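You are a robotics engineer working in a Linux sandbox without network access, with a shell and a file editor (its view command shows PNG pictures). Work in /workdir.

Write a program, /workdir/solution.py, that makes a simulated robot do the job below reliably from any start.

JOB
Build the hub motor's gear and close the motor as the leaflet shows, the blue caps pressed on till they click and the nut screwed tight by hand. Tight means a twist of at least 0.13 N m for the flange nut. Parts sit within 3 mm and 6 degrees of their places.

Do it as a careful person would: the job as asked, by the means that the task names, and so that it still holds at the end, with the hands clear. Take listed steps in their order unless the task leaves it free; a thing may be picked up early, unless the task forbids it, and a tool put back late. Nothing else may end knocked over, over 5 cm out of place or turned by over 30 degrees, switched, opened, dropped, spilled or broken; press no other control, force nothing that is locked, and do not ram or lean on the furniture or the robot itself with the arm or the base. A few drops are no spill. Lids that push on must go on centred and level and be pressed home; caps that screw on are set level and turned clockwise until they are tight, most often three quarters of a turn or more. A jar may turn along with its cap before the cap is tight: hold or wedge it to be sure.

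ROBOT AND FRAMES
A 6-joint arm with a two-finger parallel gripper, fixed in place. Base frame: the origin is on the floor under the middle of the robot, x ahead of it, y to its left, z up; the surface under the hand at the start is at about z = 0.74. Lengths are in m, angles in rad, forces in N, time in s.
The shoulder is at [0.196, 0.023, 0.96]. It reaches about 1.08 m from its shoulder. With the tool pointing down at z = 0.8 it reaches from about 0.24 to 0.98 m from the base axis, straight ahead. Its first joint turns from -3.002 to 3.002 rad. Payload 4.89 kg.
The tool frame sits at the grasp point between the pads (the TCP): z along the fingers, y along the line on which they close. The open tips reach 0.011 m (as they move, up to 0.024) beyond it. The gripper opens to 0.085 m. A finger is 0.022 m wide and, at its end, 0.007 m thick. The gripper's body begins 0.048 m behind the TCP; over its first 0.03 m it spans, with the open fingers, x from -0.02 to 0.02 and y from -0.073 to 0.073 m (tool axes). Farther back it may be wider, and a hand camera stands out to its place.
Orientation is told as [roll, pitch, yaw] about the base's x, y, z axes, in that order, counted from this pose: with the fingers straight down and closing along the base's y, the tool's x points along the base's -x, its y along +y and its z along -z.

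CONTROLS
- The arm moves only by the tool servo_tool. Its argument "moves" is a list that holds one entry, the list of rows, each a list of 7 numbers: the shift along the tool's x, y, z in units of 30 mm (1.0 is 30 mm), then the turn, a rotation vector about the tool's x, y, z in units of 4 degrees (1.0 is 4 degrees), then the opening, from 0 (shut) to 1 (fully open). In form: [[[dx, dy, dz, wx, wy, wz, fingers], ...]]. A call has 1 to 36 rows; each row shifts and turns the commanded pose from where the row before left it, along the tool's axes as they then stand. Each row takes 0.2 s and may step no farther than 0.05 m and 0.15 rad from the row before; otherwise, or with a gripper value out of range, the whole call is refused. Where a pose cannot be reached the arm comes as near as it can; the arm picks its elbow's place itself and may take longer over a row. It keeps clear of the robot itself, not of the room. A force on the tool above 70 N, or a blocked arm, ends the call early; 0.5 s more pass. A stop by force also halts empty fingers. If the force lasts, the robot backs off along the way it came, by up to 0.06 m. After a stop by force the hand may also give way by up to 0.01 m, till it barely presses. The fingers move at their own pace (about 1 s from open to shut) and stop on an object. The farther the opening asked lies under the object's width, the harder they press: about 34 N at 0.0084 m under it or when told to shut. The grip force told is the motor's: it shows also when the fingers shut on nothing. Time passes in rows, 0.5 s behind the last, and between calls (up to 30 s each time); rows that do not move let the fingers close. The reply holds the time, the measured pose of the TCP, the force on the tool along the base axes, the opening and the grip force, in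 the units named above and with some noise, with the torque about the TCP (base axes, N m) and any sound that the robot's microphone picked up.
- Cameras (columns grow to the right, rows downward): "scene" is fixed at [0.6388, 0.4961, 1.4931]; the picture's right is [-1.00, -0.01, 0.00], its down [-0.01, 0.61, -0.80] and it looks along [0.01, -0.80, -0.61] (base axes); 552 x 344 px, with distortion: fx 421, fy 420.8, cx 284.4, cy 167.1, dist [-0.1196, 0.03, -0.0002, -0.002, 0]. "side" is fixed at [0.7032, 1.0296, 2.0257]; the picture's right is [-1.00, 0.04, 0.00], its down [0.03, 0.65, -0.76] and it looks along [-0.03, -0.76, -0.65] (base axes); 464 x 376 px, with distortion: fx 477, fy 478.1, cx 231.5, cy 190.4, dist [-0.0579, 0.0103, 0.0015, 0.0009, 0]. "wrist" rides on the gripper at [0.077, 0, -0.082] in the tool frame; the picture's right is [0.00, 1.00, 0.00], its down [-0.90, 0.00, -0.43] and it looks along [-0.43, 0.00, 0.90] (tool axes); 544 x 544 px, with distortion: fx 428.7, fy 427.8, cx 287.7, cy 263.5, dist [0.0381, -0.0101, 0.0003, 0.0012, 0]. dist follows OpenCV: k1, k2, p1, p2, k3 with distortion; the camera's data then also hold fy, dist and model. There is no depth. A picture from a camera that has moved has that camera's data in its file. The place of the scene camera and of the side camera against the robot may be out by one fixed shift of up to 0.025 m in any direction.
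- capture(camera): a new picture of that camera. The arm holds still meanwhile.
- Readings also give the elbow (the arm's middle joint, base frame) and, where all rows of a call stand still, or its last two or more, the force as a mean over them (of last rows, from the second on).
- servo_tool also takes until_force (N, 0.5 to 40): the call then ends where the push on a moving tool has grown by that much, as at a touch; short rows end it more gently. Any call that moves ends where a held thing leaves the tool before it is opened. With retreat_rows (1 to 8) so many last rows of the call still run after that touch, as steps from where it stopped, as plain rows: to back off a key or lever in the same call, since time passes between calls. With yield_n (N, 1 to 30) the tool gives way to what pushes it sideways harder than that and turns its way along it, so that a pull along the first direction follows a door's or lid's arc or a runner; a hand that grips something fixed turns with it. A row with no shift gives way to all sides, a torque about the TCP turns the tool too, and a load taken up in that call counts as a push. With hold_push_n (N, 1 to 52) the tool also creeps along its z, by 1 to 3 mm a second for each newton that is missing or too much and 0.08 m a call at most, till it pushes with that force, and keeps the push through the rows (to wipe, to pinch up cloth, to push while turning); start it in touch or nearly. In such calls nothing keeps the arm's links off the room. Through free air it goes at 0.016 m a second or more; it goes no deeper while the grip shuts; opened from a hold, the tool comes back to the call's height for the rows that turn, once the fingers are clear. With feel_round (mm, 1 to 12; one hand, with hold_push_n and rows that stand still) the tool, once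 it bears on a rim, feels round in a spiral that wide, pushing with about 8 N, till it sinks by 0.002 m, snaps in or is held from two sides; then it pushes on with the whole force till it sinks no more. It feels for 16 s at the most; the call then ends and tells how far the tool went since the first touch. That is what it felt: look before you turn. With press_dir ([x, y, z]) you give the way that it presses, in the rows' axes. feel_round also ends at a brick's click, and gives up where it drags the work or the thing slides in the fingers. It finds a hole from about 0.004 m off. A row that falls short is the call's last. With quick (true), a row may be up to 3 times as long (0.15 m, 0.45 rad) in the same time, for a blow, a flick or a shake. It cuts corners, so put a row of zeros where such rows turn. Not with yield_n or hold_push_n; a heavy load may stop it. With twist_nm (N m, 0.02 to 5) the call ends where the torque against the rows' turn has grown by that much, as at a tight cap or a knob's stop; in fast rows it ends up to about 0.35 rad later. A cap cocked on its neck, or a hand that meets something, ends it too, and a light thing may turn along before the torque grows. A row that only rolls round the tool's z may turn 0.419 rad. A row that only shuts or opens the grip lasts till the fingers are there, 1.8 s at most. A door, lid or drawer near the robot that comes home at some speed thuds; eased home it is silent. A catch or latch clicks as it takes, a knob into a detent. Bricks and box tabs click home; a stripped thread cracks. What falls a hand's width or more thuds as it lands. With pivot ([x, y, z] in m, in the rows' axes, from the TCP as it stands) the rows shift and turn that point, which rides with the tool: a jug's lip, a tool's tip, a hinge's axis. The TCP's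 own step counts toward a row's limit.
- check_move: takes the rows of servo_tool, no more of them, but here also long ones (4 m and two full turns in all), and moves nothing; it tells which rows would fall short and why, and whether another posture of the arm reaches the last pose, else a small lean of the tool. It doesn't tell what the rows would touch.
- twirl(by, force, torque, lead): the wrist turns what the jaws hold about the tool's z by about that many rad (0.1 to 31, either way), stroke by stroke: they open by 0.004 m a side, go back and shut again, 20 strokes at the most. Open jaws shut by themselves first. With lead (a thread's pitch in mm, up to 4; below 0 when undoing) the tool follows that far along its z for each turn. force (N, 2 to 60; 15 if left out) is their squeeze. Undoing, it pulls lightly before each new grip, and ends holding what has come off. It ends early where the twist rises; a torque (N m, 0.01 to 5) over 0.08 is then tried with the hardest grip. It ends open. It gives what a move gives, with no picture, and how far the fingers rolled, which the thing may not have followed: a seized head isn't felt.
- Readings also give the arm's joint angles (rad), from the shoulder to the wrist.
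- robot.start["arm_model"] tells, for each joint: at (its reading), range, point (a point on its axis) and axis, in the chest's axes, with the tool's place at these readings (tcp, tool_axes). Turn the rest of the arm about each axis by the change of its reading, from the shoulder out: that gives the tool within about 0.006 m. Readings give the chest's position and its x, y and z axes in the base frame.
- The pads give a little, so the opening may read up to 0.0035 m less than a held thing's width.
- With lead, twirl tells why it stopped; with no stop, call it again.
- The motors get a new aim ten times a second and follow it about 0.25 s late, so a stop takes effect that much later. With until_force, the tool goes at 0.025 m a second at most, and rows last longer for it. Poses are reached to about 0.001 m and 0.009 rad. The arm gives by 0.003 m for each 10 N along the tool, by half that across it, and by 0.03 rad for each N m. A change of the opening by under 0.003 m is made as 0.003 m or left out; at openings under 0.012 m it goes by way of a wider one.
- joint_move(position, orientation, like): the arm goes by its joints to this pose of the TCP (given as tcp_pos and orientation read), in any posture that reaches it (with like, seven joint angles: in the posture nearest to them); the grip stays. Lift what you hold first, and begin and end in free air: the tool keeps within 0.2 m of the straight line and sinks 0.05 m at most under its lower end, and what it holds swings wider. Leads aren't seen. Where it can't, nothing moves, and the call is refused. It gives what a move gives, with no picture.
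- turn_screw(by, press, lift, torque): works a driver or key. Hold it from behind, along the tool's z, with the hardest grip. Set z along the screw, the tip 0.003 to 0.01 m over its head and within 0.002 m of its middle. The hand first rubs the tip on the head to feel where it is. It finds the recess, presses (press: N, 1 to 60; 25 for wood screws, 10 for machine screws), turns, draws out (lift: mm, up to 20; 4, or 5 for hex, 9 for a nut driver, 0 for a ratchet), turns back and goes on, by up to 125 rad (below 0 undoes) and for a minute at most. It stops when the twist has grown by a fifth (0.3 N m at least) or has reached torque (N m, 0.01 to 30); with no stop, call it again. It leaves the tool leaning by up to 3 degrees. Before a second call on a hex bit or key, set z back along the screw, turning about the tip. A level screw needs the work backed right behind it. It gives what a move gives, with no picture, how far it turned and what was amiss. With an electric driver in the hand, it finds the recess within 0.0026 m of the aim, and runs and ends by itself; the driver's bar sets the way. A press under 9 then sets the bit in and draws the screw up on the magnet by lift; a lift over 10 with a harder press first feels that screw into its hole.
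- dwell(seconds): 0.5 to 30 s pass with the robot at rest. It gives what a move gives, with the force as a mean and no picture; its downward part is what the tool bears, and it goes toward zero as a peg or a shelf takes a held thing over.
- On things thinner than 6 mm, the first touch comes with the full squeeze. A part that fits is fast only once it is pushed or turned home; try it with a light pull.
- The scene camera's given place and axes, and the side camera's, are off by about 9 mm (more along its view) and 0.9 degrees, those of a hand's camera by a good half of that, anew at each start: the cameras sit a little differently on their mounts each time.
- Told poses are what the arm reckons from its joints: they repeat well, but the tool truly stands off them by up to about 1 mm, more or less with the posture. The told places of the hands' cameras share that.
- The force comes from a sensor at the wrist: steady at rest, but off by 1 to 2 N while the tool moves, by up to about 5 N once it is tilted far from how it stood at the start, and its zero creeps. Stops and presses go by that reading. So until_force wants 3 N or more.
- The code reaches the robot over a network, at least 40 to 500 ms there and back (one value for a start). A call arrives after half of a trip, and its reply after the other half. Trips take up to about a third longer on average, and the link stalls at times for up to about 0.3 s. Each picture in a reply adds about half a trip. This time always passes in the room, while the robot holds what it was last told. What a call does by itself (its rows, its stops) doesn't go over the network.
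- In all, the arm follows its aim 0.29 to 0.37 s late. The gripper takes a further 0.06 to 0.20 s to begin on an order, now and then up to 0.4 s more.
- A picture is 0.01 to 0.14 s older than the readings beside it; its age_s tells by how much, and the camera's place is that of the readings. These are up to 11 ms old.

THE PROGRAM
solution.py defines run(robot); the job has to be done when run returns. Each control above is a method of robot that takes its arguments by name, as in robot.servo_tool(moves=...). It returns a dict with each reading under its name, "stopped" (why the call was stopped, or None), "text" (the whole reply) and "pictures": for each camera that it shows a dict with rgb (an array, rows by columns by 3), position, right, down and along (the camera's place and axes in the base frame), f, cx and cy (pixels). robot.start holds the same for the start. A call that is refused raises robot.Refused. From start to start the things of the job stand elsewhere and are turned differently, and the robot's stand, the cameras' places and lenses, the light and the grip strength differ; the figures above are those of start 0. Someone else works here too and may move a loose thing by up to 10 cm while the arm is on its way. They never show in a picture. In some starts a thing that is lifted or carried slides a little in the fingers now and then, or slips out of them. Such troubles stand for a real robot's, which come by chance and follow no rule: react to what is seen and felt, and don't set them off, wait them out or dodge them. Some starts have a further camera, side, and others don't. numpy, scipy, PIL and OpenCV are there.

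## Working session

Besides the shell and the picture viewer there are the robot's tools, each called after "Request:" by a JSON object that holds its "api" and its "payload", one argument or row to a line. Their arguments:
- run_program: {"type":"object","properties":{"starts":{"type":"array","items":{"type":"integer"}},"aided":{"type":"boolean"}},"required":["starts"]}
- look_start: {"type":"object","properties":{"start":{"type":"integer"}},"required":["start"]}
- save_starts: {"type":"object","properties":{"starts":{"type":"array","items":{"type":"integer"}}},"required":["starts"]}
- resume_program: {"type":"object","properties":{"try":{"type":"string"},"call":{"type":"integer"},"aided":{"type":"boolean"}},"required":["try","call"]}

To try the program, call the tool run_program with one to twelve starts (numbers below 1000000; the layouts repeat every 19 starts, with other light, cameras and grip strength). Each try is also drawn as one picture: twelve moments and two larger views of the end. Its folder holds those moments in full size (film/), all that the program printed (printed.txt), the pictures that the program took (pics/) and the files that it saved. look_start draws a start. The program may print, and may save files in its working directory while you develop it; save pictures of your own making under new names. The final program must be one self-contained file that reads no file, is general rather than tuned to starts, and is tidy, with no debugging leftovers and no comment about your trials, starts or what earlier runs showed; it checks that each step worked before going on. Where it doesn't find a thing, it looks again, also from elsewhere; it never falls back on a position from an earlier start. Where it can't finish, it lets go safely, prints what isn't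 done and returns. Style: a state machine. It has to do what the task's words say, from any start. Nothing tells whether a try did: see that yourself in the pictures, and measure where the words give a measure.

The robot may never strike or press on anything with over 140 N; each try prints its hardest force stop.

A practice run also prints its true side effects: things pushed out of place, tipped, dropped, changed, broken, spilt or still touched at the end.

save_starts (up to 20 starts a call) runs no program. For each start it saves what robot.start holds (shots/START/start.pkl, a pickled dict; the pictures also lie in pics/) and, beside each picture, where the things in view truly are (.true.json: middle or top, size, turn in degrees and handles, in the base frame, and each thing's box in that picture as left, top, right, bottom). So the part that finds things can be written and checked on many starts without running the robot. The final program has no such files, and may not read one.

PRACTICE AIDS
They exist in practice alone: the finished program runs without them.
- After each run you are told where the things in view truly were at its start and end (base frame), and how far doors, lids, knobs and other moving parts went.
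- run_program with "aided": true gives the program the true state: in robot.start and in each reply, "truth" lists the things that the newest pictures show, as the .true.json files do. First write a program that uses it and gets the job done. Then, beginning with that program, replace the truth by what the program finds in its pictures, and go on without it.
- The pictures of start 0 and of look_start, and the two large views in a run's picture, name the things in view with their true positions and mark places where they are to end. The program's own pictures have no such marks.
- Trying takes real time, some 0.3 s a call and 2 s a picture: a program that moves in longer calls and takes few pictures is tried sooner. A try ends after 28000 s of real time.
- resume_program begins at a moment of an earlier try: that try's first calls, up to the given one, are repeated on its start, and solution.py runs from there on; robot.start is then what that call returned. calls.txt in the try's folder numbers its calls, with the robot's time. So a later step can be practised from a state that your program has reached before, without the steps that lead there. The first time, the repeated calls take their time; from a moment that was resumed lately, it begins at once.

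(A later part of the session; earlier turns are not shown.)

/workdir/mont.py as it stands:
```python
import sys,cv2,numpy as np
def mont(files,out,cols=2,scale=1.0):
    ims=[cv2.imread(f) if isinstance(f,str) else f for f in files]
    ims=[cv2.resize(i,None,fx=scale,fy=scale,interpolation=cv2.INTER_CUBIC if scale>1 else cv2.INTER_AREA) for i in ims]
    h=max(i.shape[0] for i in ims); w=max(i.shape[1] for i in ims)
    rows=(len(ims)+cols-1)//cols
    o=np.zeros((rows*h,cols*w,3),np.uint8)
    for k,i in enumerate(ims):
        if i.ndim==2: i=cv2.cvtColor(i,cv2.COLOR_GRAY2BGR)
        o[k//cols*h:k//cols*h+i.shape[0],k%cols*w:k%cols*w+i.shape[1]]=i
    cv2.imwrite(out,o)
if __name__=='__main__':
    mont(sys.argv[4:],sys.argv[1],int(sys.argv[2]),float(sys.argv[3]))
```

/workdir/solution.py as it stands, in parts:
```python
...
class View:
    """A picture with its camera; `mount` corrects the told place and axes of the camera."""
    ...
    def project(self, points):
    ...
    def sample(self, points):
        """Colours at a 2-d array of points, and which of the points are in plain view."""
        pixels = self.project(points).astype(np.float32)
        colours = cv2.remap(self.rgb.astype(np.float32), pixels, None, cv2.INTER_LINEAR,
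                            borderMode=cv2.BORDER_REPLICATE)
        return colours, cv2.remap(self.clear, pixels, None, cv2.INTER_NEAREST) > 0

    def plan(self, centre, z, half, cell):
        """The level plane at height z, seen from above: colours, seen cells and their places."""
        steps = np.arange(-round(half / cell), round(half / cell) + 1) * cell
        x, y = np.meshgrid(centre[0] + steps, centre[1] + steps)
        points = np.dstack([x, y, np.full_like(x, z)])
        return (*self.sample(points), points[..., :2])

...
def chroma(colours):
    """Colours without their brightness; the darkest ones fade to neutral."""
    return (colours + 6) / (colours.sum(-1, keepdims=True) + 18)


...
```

Request:
{"api": "run_program", "payload": {
  "starts": [20,22,24,26,28,29,31,32,33,34,35,37],
  "aided": true
}}

```text
start 20: the program ran to its end; ended at 99 s after 63 calls; force stops 0; side effects: none; picture: runs/011_start20/film.png
truly, at the start (base frame, m): planet carrier middle [0.808, -0.214, 0.754], turned -35.0 degrees; sun gear middle [0.732, -0.276, 0.751], turned 104.0 degrees; planet gear middle [0.668, 0.061, 0.746], turned 153.0 degrees; planet gear middle [0.746, 0.066, 0.746], turned -34.0 degrees; planet gear middle [0.809, -0.03, 0.746], turned 118.0 degrees; ring gear middle [0.456, -0.419, 0.746], turned -21.0 degrees; motor cover middle [0.381, -0.643, 0.763], turned 6.0 degrees; axle spacer middle [0.369, -0.272, 0.746], turned 20.0 degrees; pin cap middle [0.591, -0.112, 0.745], turned -177.0 degrees; pin cap middle [0.571, -0.036, 0.745], turned 160.0 degrees; pin cap middle [0.771, 0.021, 0.745], turned -36.0 degrees; flange nut middle [0.486, -0.188, 0.747], turned 46.0 degrees
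truly, at the end (base frame, m): planet carrier middle [0.808, -0.214, 0.754], turned -35.0 degrees; sun gear middle [0.732, -0.276, 0.751], turned 104.0 degrees; planet gear middle [0.668, 0.061, 0.746], turned 153.0 degrees; planet gear middle [0.746, 0.066, 0.746], turned -34.0 degrees; planet gear middle [0.809, -0.03, 0.746], turned 118.0 degrees; ring gear middle [0.456, -0.419, 0.746], turned -21.0 degrees; motor cover middle [0.381, -0.643, 0.763], turned 6.0 degrees; axle spacer middle [0.369, -0.272, 0.746], turned 20.0 degrees; pin cap middle [0.591, -0.112, 0.745], turned -177.0 degrees; pin cap middle [0.571, -0.036, 0.745], turned 160.0 degrees; pin cap middle [0.771, 0.021, 0.745], turned -36.0 degrees; flange nut middle [0.486, -0.188, 0.747], turned 46.0 degrees
mat [ 0.582 -0.282] -44 motor [ 0.5794 -0.2976  0.8056  0.0041] mount [-0.0011  0.0012  0.0001 -0.0068  0.0001  0.0035] 0.15 [-44.8 -44.8]

start 22: the program ran to its end; ended at 103 s after 63 calls; force stops 0; side effects: none; picture: runs/011_start22/film.png
truly, at the start (base frame, m): planet carrier middle [0.906, -0.046, 0.754], turned 62.0 degrees; sun gear middle [0.84, -0.119, 0.751], turned -11.0 degrees; planet gear middle [0.69, -0.048, 0.746], turned -132.0 degrees; planet gear middle [0.823, 0.111, 0.746], turned -101.0 degrees; planet gear middle [0.998, 0.093, 0.746], turned -147.0 degrees; ring gear middle [0.57, -0.286, 0.746], turned -120.0 degrees; motor cover middle [0.411, -0.476, 0.763], turned 42.0 degrees; axle spacer middle [0.623, 0.023, 0.746], turned 143.0 degrees; pin cap middle [0.654, 0.051, 0.745], turned 34.0 degrees; pin cap middle [0.803, 0.029, 0.745], turned -149.0 degrees; pin cap middle [0.761, 0.044, 0.745], turned -164.0 degrees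; flange nut middle [0.585, -0.083, 0.747], turned 89.0 degrees
truly, at the end (base frame, m): planet carrier middle [0.906, -0.046, 0.754], turned 62.0 degrees; sun gear middle [0.84, -0.119, 0.751], turned -11.0 degrees; planet gear middle [0.69, -0.048, 0.746], turned -132.0 degrees; planet gear middle [0.823, 0.111, 0.746], turned -101.0 degrees; planet gear middle [0.998, 0.093, 0.746], turned -147.0 degrees; ring gear middle [0.57, -0.286, 0.746], turned -120.0 degrees; motor cover middle [0.411, -0.476, 0.763], turned 42.0 degrees; axle spacer middle [0.623, 0.023, 0.746], turned 143.0 degrees; pin cap middle [0.654, 0.051, 0.745], turned 34.0 degrees; pin cap middle [0.803, 0.029, 0.745], turned -149.0 degrees; pin cap middle [0.761, 0.044, 0.745], turned -164.0 degrees; flange nut middle [0.585, -0.083, 0.747], turned 89.0 degrees
mat [ 0.666 -0.138] -46 motor [ 0.6867 -0.1906  0.8055  0.004 ] mount [-0.0052  0.0011  0.005  -0.0073 -0.0011 -0.0009] 0.22 [-44.7 -44.7]

start 24: the program ran to its end; ended at 112 s after 63 calls; force stops 0; side effects: none; picture: runs/011_start24/film.png
truly, at the start (base frame, m): planet carrier middle [0.846, -0.201, 0.754], turned 101.0 degrees; sun gear middle [0.622, -0.106, 0.751], turned 161.0 degrees; planet gear middle [0.729, -0.143, 0.746], turned 154.0 degrees; planet gear middle [0.716, 0.036, 0.746], turned -77.0 degrees; planet gear middle [0.871, 0.052, 0.746], turned -52.0 degrees; ring gear middle [0.4, -0.333, 0.746], turned -38.0 degrees; motor cover middle [0.355, -0.526, 0.763], turned 136.0 degrees; axle spacer middle [0.483, -0.133, 0.746], turned -52.0 degrees; pin cap middle [0.545, -0.129, 0.745], turned 154.0 degrees; pin cap middle [0.556, 0.041, 0.745], turned -174.0 degrees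; pin cap middle [0.744, 0.091, 0.745], turned 120.0 degrees; flange nut middle [0.238, -0.376, 0.747], turned -174.0 degrees; hub motor leaflet middle [0.711, -0.497, 0.873], turned -140.0 degrees
truly, at the end (base frame, m): planet carrier middle [0.846, -0.201, 0.754], turned 101.0 degrees; sun gear middle [0.622, -0.106, 0.751], turned 161.0 degrees; planet gear middle [0.729, -0.143, 0.746], turned 154.0 degrees; planet gear middle [0.716, 0.036, 0.746], turned -77.0 degrees; planet gear middle [0.871, 0.052, 0.746], turned -52.0 degrees; ring gear middle [0.4, -0.333, 0.746], turned -38.0 degrees; motor cover middle [0.355, -0.526, 0.763], turned 136.0 degrees; axle spacer middle [0.483, -0.133, 0.746], turned -52.0 degrees; pin cap middle [0.545, -0.129, 0.745], turned 154.0 degrees; pin cap middle [0.556, 0.041, 0.745], turned -174.0 degrees; pin cap middle [0.744, 0.091, 0.745], turned 120.0 degrees; flange nut middle [0.238, -0.376, 0.747], turned -174.0 degrees
mat [ 0.606 -0.149] -45 motor [ 0.5807 -0.2265  0.8061 -0.0015] mount [-0.0028  0.0042  0.0039 -0.0007 -0.0065  0.0108] 0.14 [-45.1 -45.1]

start 26: the program crashed; ended at 0 s after 0 calls; force stops 0; side effects: none; picture: runs/011_start26/film.png
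truly, at the start (base frame, m): planet carrier middle [0.902, -0.205, 0.754], turned -164.0 degrees; sun gear middle [0.815, -0.113, 0.751], turned 164.0 degrees; planet gear middle [0.773, -0.027, 0.746], turned 151.0 degrees; planet gear middle [1.038, 0.034, 0.746], turned 91.0 degrees; planet gear middle [1.015, -0.176, 0.746], turned 36.0 degrees; ring gear middle [0.609, -0.413, 0.746], turned 27.0 degrees; motor cover middle [0.489, -0.55, 0.763], turned -5.0 degrees; axle spacer middle [0.502, -0.238, 0.746], turned -67.0 degrees; pin cap middle [0.705, -0.112, 0.745], turned 68.0 degrees; pin cap middle [0.826, -0.011, 0.745], turned 53.0 degrees; pin cap middle [0.844, -0.083, 0.745], turned 130.0 degrees; flange nut middle [0.555, -0.31, 0.747], turned -38.0 degrees
truly, at the end (base frame, m): planet carrier middle [0.902, -0.205, 0.754], turned -164.0 degrees; sun gear middle [0.815, -0.113, 0.751], turned 164.0 degrees; planet gear middle [0.773, -0.027, 0.746], turned 151.0 degrees; planet gear middle [1.038, 0.034, 0.746], turned 91.0 degrees; planet gear middle [1.015, -0.176, 0.746], turned 36.0 degrees; ring gear middle [0.609, -0.413, 0.746], turned 27.0 degrees; motor cover middle [0.489, -0.55, 0.763], turned -5.0 degrees; axle spacer middle [0.502, -0.238, 0.746], turned -67.0 degrees; pin cap middle [0.705, -0.112, 0.745], turned 68.0 degrees; pin cap middle [0.826, -0.011, 0.745], turned 53.0 degrees; pin cap middle [0.844, -0.083, 0.745], turned 130.0 degrees; flange nut middle [0.555, -0.31, 0.747], turned -38.0 degrees
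Traceback (most recent call last):
  File "solution.py", line 344, in run
    mid,across=find_mat(View(robot.start['pictures']['scene']),bench)
    ^^^^^^^^^^
TypeError: cannot unpack non-iterable NoneType object

start 28: the program ran to its end; ended at 112 s after 63 calls; force stops 0; side effects: none; picture: runs/011_start28/film.png
truly, at the start (base frame, m): planet carrier middle [0.92, -0.143, 0.754], turned 53.0 degrees; sun gear middle [0.75, -0.092, 0.751], turned -59.0 degrees; planet gear middle [0.883, -0.04, 0.746], turned -2.0 degrees; planet gear middle [1.014, -0.066, 0.746], turned -81.0 degrees; planet gear middle [1.011, 0.065, 0.746], turned -105.0 degrees; ring gear middle [0.581, -0.448, 0.746], turned 6.0 degrees; motor cover middle [0.498, -0.644, 0.763], turned 161.0 degrees; axle spacer middle [0.5, -0.329, 0.746], turned -85.0 degrees; pin cap middle [0.642, -0.171, 0.745], turned -143.0 degrees; pin cap middle [0.745, 0.003, 0.745], turned -99.0 degrees; pin cap middle [0.858, 0.063, 0.745], turned 179.0 degrees; flange nut middle [0.798, -0.143, 0.747], turned -113.0 degrees
truly, at the end (base frame, m): planet carrier middle [0.92, -0.143, 0.754], turned 53.0 degrees; sun gear middle [0.75, -0.092, 0.751], turned -59.0 degrees; planet gear middle [0.883, -0.04, 0.746], turned -2.0 degrees; planet gear middle [1.014, -0.066, 0.746], turned -81.0 degrees; planet gear middle [1.011, 0.065, 0.746], turned -105.0 degrees; ring gear middle [0.581, -0.448, 0.746], turned 6.0 degrees; motor cover middle [0.498, -0.644, 0.763], turned 161.0 degrees; axle spacer middle [0.5, -0.329, 0.746], turned -85.0 degrees; pin cap middle [0.642, -0.171, 0.745], turned -143.0 degrees; pin cap middle [0.745, 0.003, 0.745], turned -99.0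 degrees; pin cap middle [0.858, 0.063, 0.745], turned 179.0 degrees; flange nut middle [0.798, -0.143, 0.747], turned -113.0 degrees
mat [ 0.747 -0.253] -45 motor [ 0.7556 -0.2615  0.8052  0.0026] mount [ 0.0039 -0.0002  0.0059  0.0074 -0.0015 -0.0069] 0.17 [-44.8 -44.8]

start 29: the program ran to its end; ended at 117 s after 63 calls; force stops 0; side effects: none; picture: runs/011_start29/film.png
truly, at the start (base frame, m): planet carrier middle [0.863, -0.306, 0.754], turned 127.0 degrees; sun gear middle [0.593, -0.207, 0.751], turned -99.0 degrees; planet gear middle [0.793, -0.119, 0.746], turned -152.0 degrees; planet gear middle [0.824, 0.052, 0.746], turned -30.0 degrees; planet gear middle [0.978, -0.149, 0.746], turned -128.0 degrees; ring gear middle [0.56, -0.473, 0.746], turned -150.0 degrees; motor cover middle [0.339, -0.587, 0.763], turned 32.0 degrees; axle spacer middle [0.75, -0.347, 0.746], turned -75.0 degrees; pin cap middle [0.668, -0.151, 0.745], turned -118.0 degrees; pin cap middle [0.79, -0.042, 0.745], turned -96.0 degrees; pin cap middle [0.708, -0.083, 0.745], turned 106.0 degrees; flange nut middle [0.322, -0.355, 0.747], turned 43.0 degrees
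truly, at the end (base frame, m): planet carrier middle [0.863, -0.306, 0.754], turned 127.0 degrees; sun gear middle [0.593, -0.207, 0.751], turned -99.0 degrees; planet gear middle [0.793, -0.119, 0.746], turned -152.0 degrees; planet gear middle [0.824, 0.052, 0.746], turned -30.0 degrees; planet gear middle [0.978, -0.149, 0.746], turned -128.0 degrees; ring gear middle [0.56, -0.473, 0.746], turned -150.0 degrees; motor cover middle [0.339, -0.587, 0.763], turned 32.0 degrees; axle spacer middle [0.75, -0.347, 0.746], turned -75.0 degrees; pin cap middle [0.79, -0.042, 0.745], turned -96.0 degrees; flange nut middle [0.322, -0.355, 0.747], turned 43.0 degrees
mat [ 0.638 -0.27 ] -46 motor [ 0.6509 -0.2958  0.8052  0.0038] mount [-0.0036 -0.0026 -0.0099 -0.0024 -0.0051 -0.0015] 0.16 [-44.8 -44.8]

start 31: the program ran to its end; ended at 111 s after 63 calls; force stops 0; side effects: none; picture: runs/011_start31/film.png
truly, at the start (base frame, m): planet carrier middle [0.879, -0.203, 0.754], turned -46.0 degrees; sun gear middle [0.72, -0.149, 0.751], turned 98.0 degrees; planet gear middle [0.735, -0.222, 0.746], turned 48.0 degrees; planet gear middle [0.897, -0.042, 0.746], turned 80.0 degrees; planet gear middle [0.954, -0.092, 0.746], turned -61.0 degrees; ring gear middle [0.505, -0.473, 0.746], turned 130.0 degrees; motor cover middle [0.287, -0.522, 0.763], turned -101.0 degrees; axle spacer middle [0.455, -0.642, 0.746], turned -170.0 degrees; pin cap middle [0.559, -0.256, 0.745], turned -112.0 degrees; pin cap middle [0.692, -0.089, 0.745], turned 23.0 degrees; pin cap middle [0.646, -0.067, 0.745], turned 95.0 degrees; flange nut middle [0.404, -0.335, 0.747], turned 176.0 degrees
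truly, at the end (base frame, m): planet carrier middle [0.879, -0.203, 0.754], turned -46.0 degrees; sun gear middle [0.72, -0.149, 0.751], turned 98.0 degrees; planet gear middle [0.735, -0.222, 0.746], turned 48.0 degrees; planet gear middle [0.897, -0.042, 0.746], turned 80.0 degrees; planet gear middle [0.954, -0.092, 0.746], turned -61.0 degrees; ring gear middle [0.505, -0.473, 0.746], turned 130.0 degrees; motor cover middle [0.287, -0.522, 0.763], turned -101.0 degrees; axle spacer middle [0.455, -0.642, 0.746], turned -170.0 degrees; pin cap middle [0.559, -0.256, 0.745], turned -112.0 degrees; pin cap middle [0.692, -0.089, 0.745], turned 23.0 degrees; pin cap middle [0.646, -0.067, 0.745], turned 95.0 degrees; flange nut middle [0.404, -0.335, 0.747], turned 176.0 degrees
mat [ 0.626 -0.295] -44 motor [ 0.6511 -0.2978  0.806  -0.0036] mount [-0.0013 -0.0009 -0.0049 -0.0078  0.0063 -0.0023] 0.23 [-45.3 -45.3]

start 32: the program ran to its end; ended at 95 s after 63 calls; force stops 0; side effects: none; picture: runs/011_start32/film.png
truly, at the start (base frame, m): planet carrier middle [0.608, -0.122, 0.754], turned 100.0 degrees; sun gear middle [0.846, -0.165, 0.751], turned -23.0 degrees; planet gear middle [0.794, -0.101, 0.746], turned -5.0 degrees; planet gear middle [0.828, 0.051, 0.746], turned -7.0 degrees; planet gear middle [0.866, -0.048, 0.746], turned -152.0 degrees; ring gear middle [0.574, -0.39, 0.746], turned 140.0 degrees; motor cover middle [0.433, -0.539, 0.763], turned -150.0 degrees; axle spacer middle [0.524, -0.198, 0.746], turned 73.0 degrees; pin cap middle [0.687, -0.054, 0.745], turned 27.0 degrees; pin cap middle [0.736, -0.031, 0.745], turned 135.0 degrees; pin cap middle [0.778, 0.077, 0.745], turned -143.0 degrees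; flange nut middle [0.445, -0.241, 0.747], turned -76.0 degrees
truly, at the end (base frame, m): planet carrier middle [0.608, -0.122, 0.754], turned 100.0 degrees; sun gear middle [0.846, -0.165, 0.751], turned -23.0 degrees; planet gear middle [0.794, -0.101, 0.746], turned -5.0 degrees; planet gear middle [0.828, 0.051, 0.746], turned -7.0 degrees; planet gear middle [0.866, -0.048, 0.746], turned -152.0 degrees; ring gear middle [0.574, -0.39, 0.746], turned 140.0 degrees; motor cover middle [0.433, -0.539, 0.763], turned -150.0 degrees; axle spacer middle [0.524, -0.198, 0.746], turned 73.0 degrees; pin cap middle [0.687, -0.054, 0.745], turned 27.0 degrees; pin cap middle [0.736, -0.031, 0.745], turned 135.0 degrees; pin cap middle [0.778, 0.077, 0.745], turned -143.0 degrees; flange nut middle [0.445, -0.241, 0.747], turned -76.0 degrees
mat [ 0.674 -0.226] -45 motor [ 0.6848 -0.2608  0.8049 -0.0076] mount [ 0.0007  0.0004 -0.0015  0.0065  0.0016 -0.0027] 0.2 [-45.5 -45.5]

start 33: the program ran to its end; ended at 110 s after 63 calls; force stops 0; side effects: none; picture: runs/011_start33/film.png
truly, at the start (base frame, m): planet carrier middle [0.794, 0.201, 0.754], turned -20.0 degrees; sun gear middle [0.569, 0.036, 0.751], turned 138.0 degrees; planet gear middle [0.77, -0.066, 0.746], turned -22.0 degrees; planet gear middle [0.745, 0.082, 0.746], turned 53.0 degrees; planet gear middle [0.905, 0.0, 0.746], turned 88.0 degrees; ring gear middle [0.459, -0.306, 0.746], turned -55.0 degrees; motor cover middle [0.282, -0.398, 0.763], turned 151.0 degrees; axle spacer middle [0.389, -0.151, 0.746], turned 53.0 degrees; pin cap middle [0.482, -0.073, 0.745], turned -98.0 degrees; pin cap middle [0.592, -0.004, 0.745], turned 160.0 degrees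; pin cap middle [0.68, 0.049, 0.745], turned -59.0 degrees; flange nut middle [0.265, -0.174, 0.747], turned -71.0 degrees
truly, at the end (base frame, m): planet carrier middle [0.794, 0.201, 0.754], turned -20.0 degrees; sun gear middle [0.569, 0.036, 0.751], turned 138.0 degrees; planet gear middle [0.77, -0.066, 0.746], turned -22.0 degrees; planet gear middle [0.745, 0.082, 0.746], turned 53.0 degrees; planet gear middle [0.905, 0.0, 0.746], turned 88.0 degrees; ring gear middle [0.459, -0.306, 0.746], turned -55.0 degrees; motor cover middle [0.282, -0.398, 0.763], turned 151.0 degrees; axle spacer middle [0.389, -0.151, 0.746], turned 53.0 degrees; pin cap middle [0.482, -0.073, 0.745], turned -98.0 degrees; pin cap middle [0.592, -0.004, 0.745], turned 160.0 degrees; pin cap middle [0.68, 0.049, 0.745], turned -59.0 degrees; flange nut middle [0.265, -0.174, 0.747], turned -71.0 degrees
mat [ 0.579 -0.168] -46 motor [ 0.5804 -0.1556  0.8063  0.0025] mount [-0.0024 -0.0024 -0.0045  0.01    0.0032 -0.0038] 0.1 [-44.8 -44.8]

start 34: the program ran to its end; ended at 100 s after 63 calls; force stops 0; side effects: none; picture: runs/011_start34/film.png
truly, at the start (base frame, m): planet carrier middle [0.792, -0.074, 0.754], turned 137.0 degrees; sun gear middle [0.636, -0.1, 0.751], turned -132.0 degrees; planet gear middle [0.7, 0.004, 0.746], turned -146.0 degrees; planet gear middle [0.653, 0.058, 0.746], turned -145.0 degrees; planet gear middle [0.802, 0.065, 0.746], turned -150.0 degrees; ring gear middle [0.509, -0.394, 0.746], turned -136.0 degrees; motor cover middle [0.339, -0.331, 0.763], turned 145.0 degrees; axle spacer middle [0.477, -0.264, 0.746], turned 29.0 degrees; pin cap middle [0.4, -0.076, 0.745], turned -79.0 degrees; pin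 cap middle [0.529, -0.05, 0.745], turned 32.0 degrees; pin cap middle [0.671, 0.153, 0.745], turned -177.0 degrees; flange nut middle [0.384, -0.138, 0.747], turned -97.0 degrees
truly, at the end (base frame, m): planet carrier middle [0.792, -0.074, 0.754], turned 137.0 degrees; sun gear middle [0.636, -0.1, 0.751], turned -132.0 degrees; planet gear middle [0.7, 0.004, 0.746], turned -146.0 degrees; planet gear middle [0.653, 0.058, 0.746], turned -145.0 degrees; planet gear middle [0.802, 0.065, 0.746], turned -150.0 degrees; ring gear middle [0.509, -0.394, 0.746], turned -136.0 degrees; motor cover middle [0.339, -0.331, 0.763], turned 145.0 degrees; axle spacer middle [0.477, -0.264, 0.746], turned 29.0 degrees; pin cap middle [0.4, -0.076, 0.745], turned -79.0 degrees; pin cap middle [0.529, -0.05, 0.745], turned 32.0 degrees; pin cap middle [0.671, 0.153, 0.745], turned -177.0 degrees; flange nut middle [0.384, -0.138, 0.747], turned -97.0 degrees
mat [ 0.539 -0.149] -45 motor [ 0.545  -0.1924  0.8055  0.01  ] mount [-0.0023  0.0043  0.009   0.0024  0.0023  0.0118] 0.24 [-44.3 -44.3]

start 35: the program ran to its end; ended at 127 s after 63 calls; force stops 0; side effects: none; picture: runs/011_start35/film.png
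truly, at the start (base frame, m): planet carrier middle [0.856, 0.05, 0.754], turned -48.0 degrees; sun gear middle [0.814, -0.249, 0.751], turned -89.0 degrees; planet gear middle [0.847, -0.106, 0.746], turned 114.0 degrees; planet gear middle [0.91, -0.068, 0.746], turned 154.0 degrees; planet gear middle [0.949, -0.144, 0.746], turned 72.0 degrees; ring gear middle [0.633, -0.556, 0.746], turned -103.0 degrees; motor cover middle [0.453, -0.477, 0.763], turned -57.0 degrees; axle spacer middle [0.711, -0.208, 0.746], turned 151.0 degrees; pin cap middle [0.698, -0.126, 0.745], turned -98.0 degrees; pin cap middle [0.811, -0.136, 0.745], turned -50.0 degrees; pin cap middle [0.83, -0.025, 0.745], turned -4.0 degrees; flange nut middle [0.513, -0.282, 0.747], turned 38.0 degrees
truly, at the end (base frame, m): planet carrier middle [0.856, 0.05, 0.754], turned -48.0 degrees; sun gear middle [0.814, -0.249, 0.751], turned -89.0 degrees; planet gear middle [0.847, -0.106, 0.746], turned 114.0 degrees; planet gear middle [0.91, -0.068, 0.746], turned 154.0 degrees; planet gear middle [0.949, -0.144, 0.746], turned 72.0 degrees; ring gear middle [0.633, -0.556, 0.746], turned -103.0 degrees; motor cover middle [0.453, -0.477, 0.763], turned -57.0 degrees; axle spacer middle [0.711, -0.208, 0.746], turned 151.0 degrees; pin cap middle [0.698, -0.126, 0.745], turned -98.0 degrees; pin cap middle [0.811, -0.136, 0.745], turned -50.0 degrees; pin cap middle [0.83, -0.025, 0.745], turned -4.0 degrees; flange nut middle [0.513, -0.282, 0.747], turned 38.0 degrees
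mat [ 0.682 -0.315] -44 motor [ 0.6853 -0.3318  0.806  -0.0029] mount [ 0.0029  0.0027 -0.0027 -0.006  -0.0048 -0.0063] 0.16 [-45.1 -45.1]

start 37: the program ran to its end; ended at 116 s after 63 calls; force stops 0; side effects: none; picture: runs/011_start37/film.png
truly, at the start (base frame, m): planet carrier middle [0.769, -0.267, 0.754], turned -65.0 degrees; sun gear middle [0.635, -0.165, 0.751], turned 140.0 degrees; planet gear middle [0.651, 0.045, 0.746], turned -171.0 degrees; planet gear middle [0.774, 0.091, 0.746], turned 45.0 degrees; planet gear middle [0.926, -0.296, 0.746], turned -109.0 degrees; ring gear middle [0.531, -0.469, 0.746], turned 103.0 degrees; motor cover middle [0.337, -0.647, 0.763], turned -177.0 degrees; axle spacer middle [0.367, -0.371, 0.746], turned 44.0 degrees; pin cap middle [0.496, -0.093, 0.745], turned -59.0 degrees; pin cap middle [0.643, -0.04, 0.745], turned 104.0 degrees; pin cap middle [0.604, 0.011, 0.745], turned -98.0 degrees; flange nut middle [0.309, -0.297, 0.747], turned -26.0 degrees
truly, at the end (base frame, m): planet carrier middle [0.769, -0.267, 0.754], turned -65.0 degrees; sun gear middle [0.635, -0.165, 0.751], turned 140.0 degrees; planet gear middle [0.651, 0.045, 0.746], turned -171.0 degrees; planet gear middle [0.774, 0.091, 0.746], turned 45.0 degrees; planet gear middle [0.926, -0.296, 0.746], turned -109.0 degrees; ring gear middle [0.531, -0.469, 0.746], turned 103.0 degrees; motor cover middle [0.337, -0.647, 0.763], turned -177.0 degrees; axle spacer middle [0.367, -0.371, 0.746], turned 44.0 degrees; flange nut middle [0.309, -0.297, 0.747], turned -26.0 degrees
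mat [ 0.537 -0.286] -46 motor [ 5.793e-01 -2.970e-01  8.058e-01 -3.000e-04] mount [ 0.0007 -0.0008 -0.0039 -0.0104  0.0034 -0.0045] 0.2 [-45. -45.]
```

```bash
cd /workdir; cat > data.py <<'EOF'
import pickle,glob,json,numpy as np,cv2
def load_pic(path):
    p=json.load(open(path[:-4]+'.json')); p['rgb']=cv2.imread(path)[:,:,::-1].copy(); return p
def collected():
    for f in sorted(glob.glob('runs/011_start*/shots.pkl')):
        yield f.split('start')[1].split('/')[0],pickle.load(open(f,'rb'))
def bgr(im,g=0.7): return (255*(np.clip(im,0,255)[:,:,::-1]/255.)**g).astype(np.uint8).copy()
EOF
cp solution.py sol_collect.py; cat > t2.py <<'EOF'
from sol_collect import *
from data import *
from mont import mont
p=load_pic('runs/011_start26/pics/000_scene.png'); v=View(p)
col,seen,pl=v.plan((0.6,0),0.74,1.0,0.005); c=chroma(cv2.GaussianBlur(col,(0,0),1.0)); near=seen&(np.linalg.norm(pl,axis=-1)<1.2)&(pl[...,0]>0.05)
print(np.percentile((c[...,1]-c[...,0])[near],[40,90,96]), v.sample(np.array([[[0.8,-0.1,0.74],[0.55,-0.33,0.74]]]))[0])
rows=[]
names=['planet carrier','sun gear','planet gear','pin cap','ring gear','motor cover','axle spacer','flange nut']
for s,d in collected():
    for n in names:
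        sh=[x for x in d['shots'] if x[0]=='look '+n][0]
        v=View(sh[1]['pictures']['wrist'],d['mount'])
        t=min((t for t in sh[1]['truth'] if t['name']==n),key=lambda t:np.linalg.norm(v.project(t['centre'])-[288,185]))
        half=0.07 if t['size'][0]>0.05 else 0.028
        rows.append(bgr(v.plan(t['centre'],t['foot_top_z'][1],half,half/70)[0]))
o=np.vstack([np.hstack(rows[k::8]) for k in range(8)])
cv2.imwrite('v/a.png',o); print(o.shape)
EOF
python3 t2.py
```

```text
[-0.09615025  0.05582628  0.10628593] [[[ 65.33789  80.33789  76.43164]
  [ 91.17578 107.875   104.68164]]]
(1128, 1551, 3)
```

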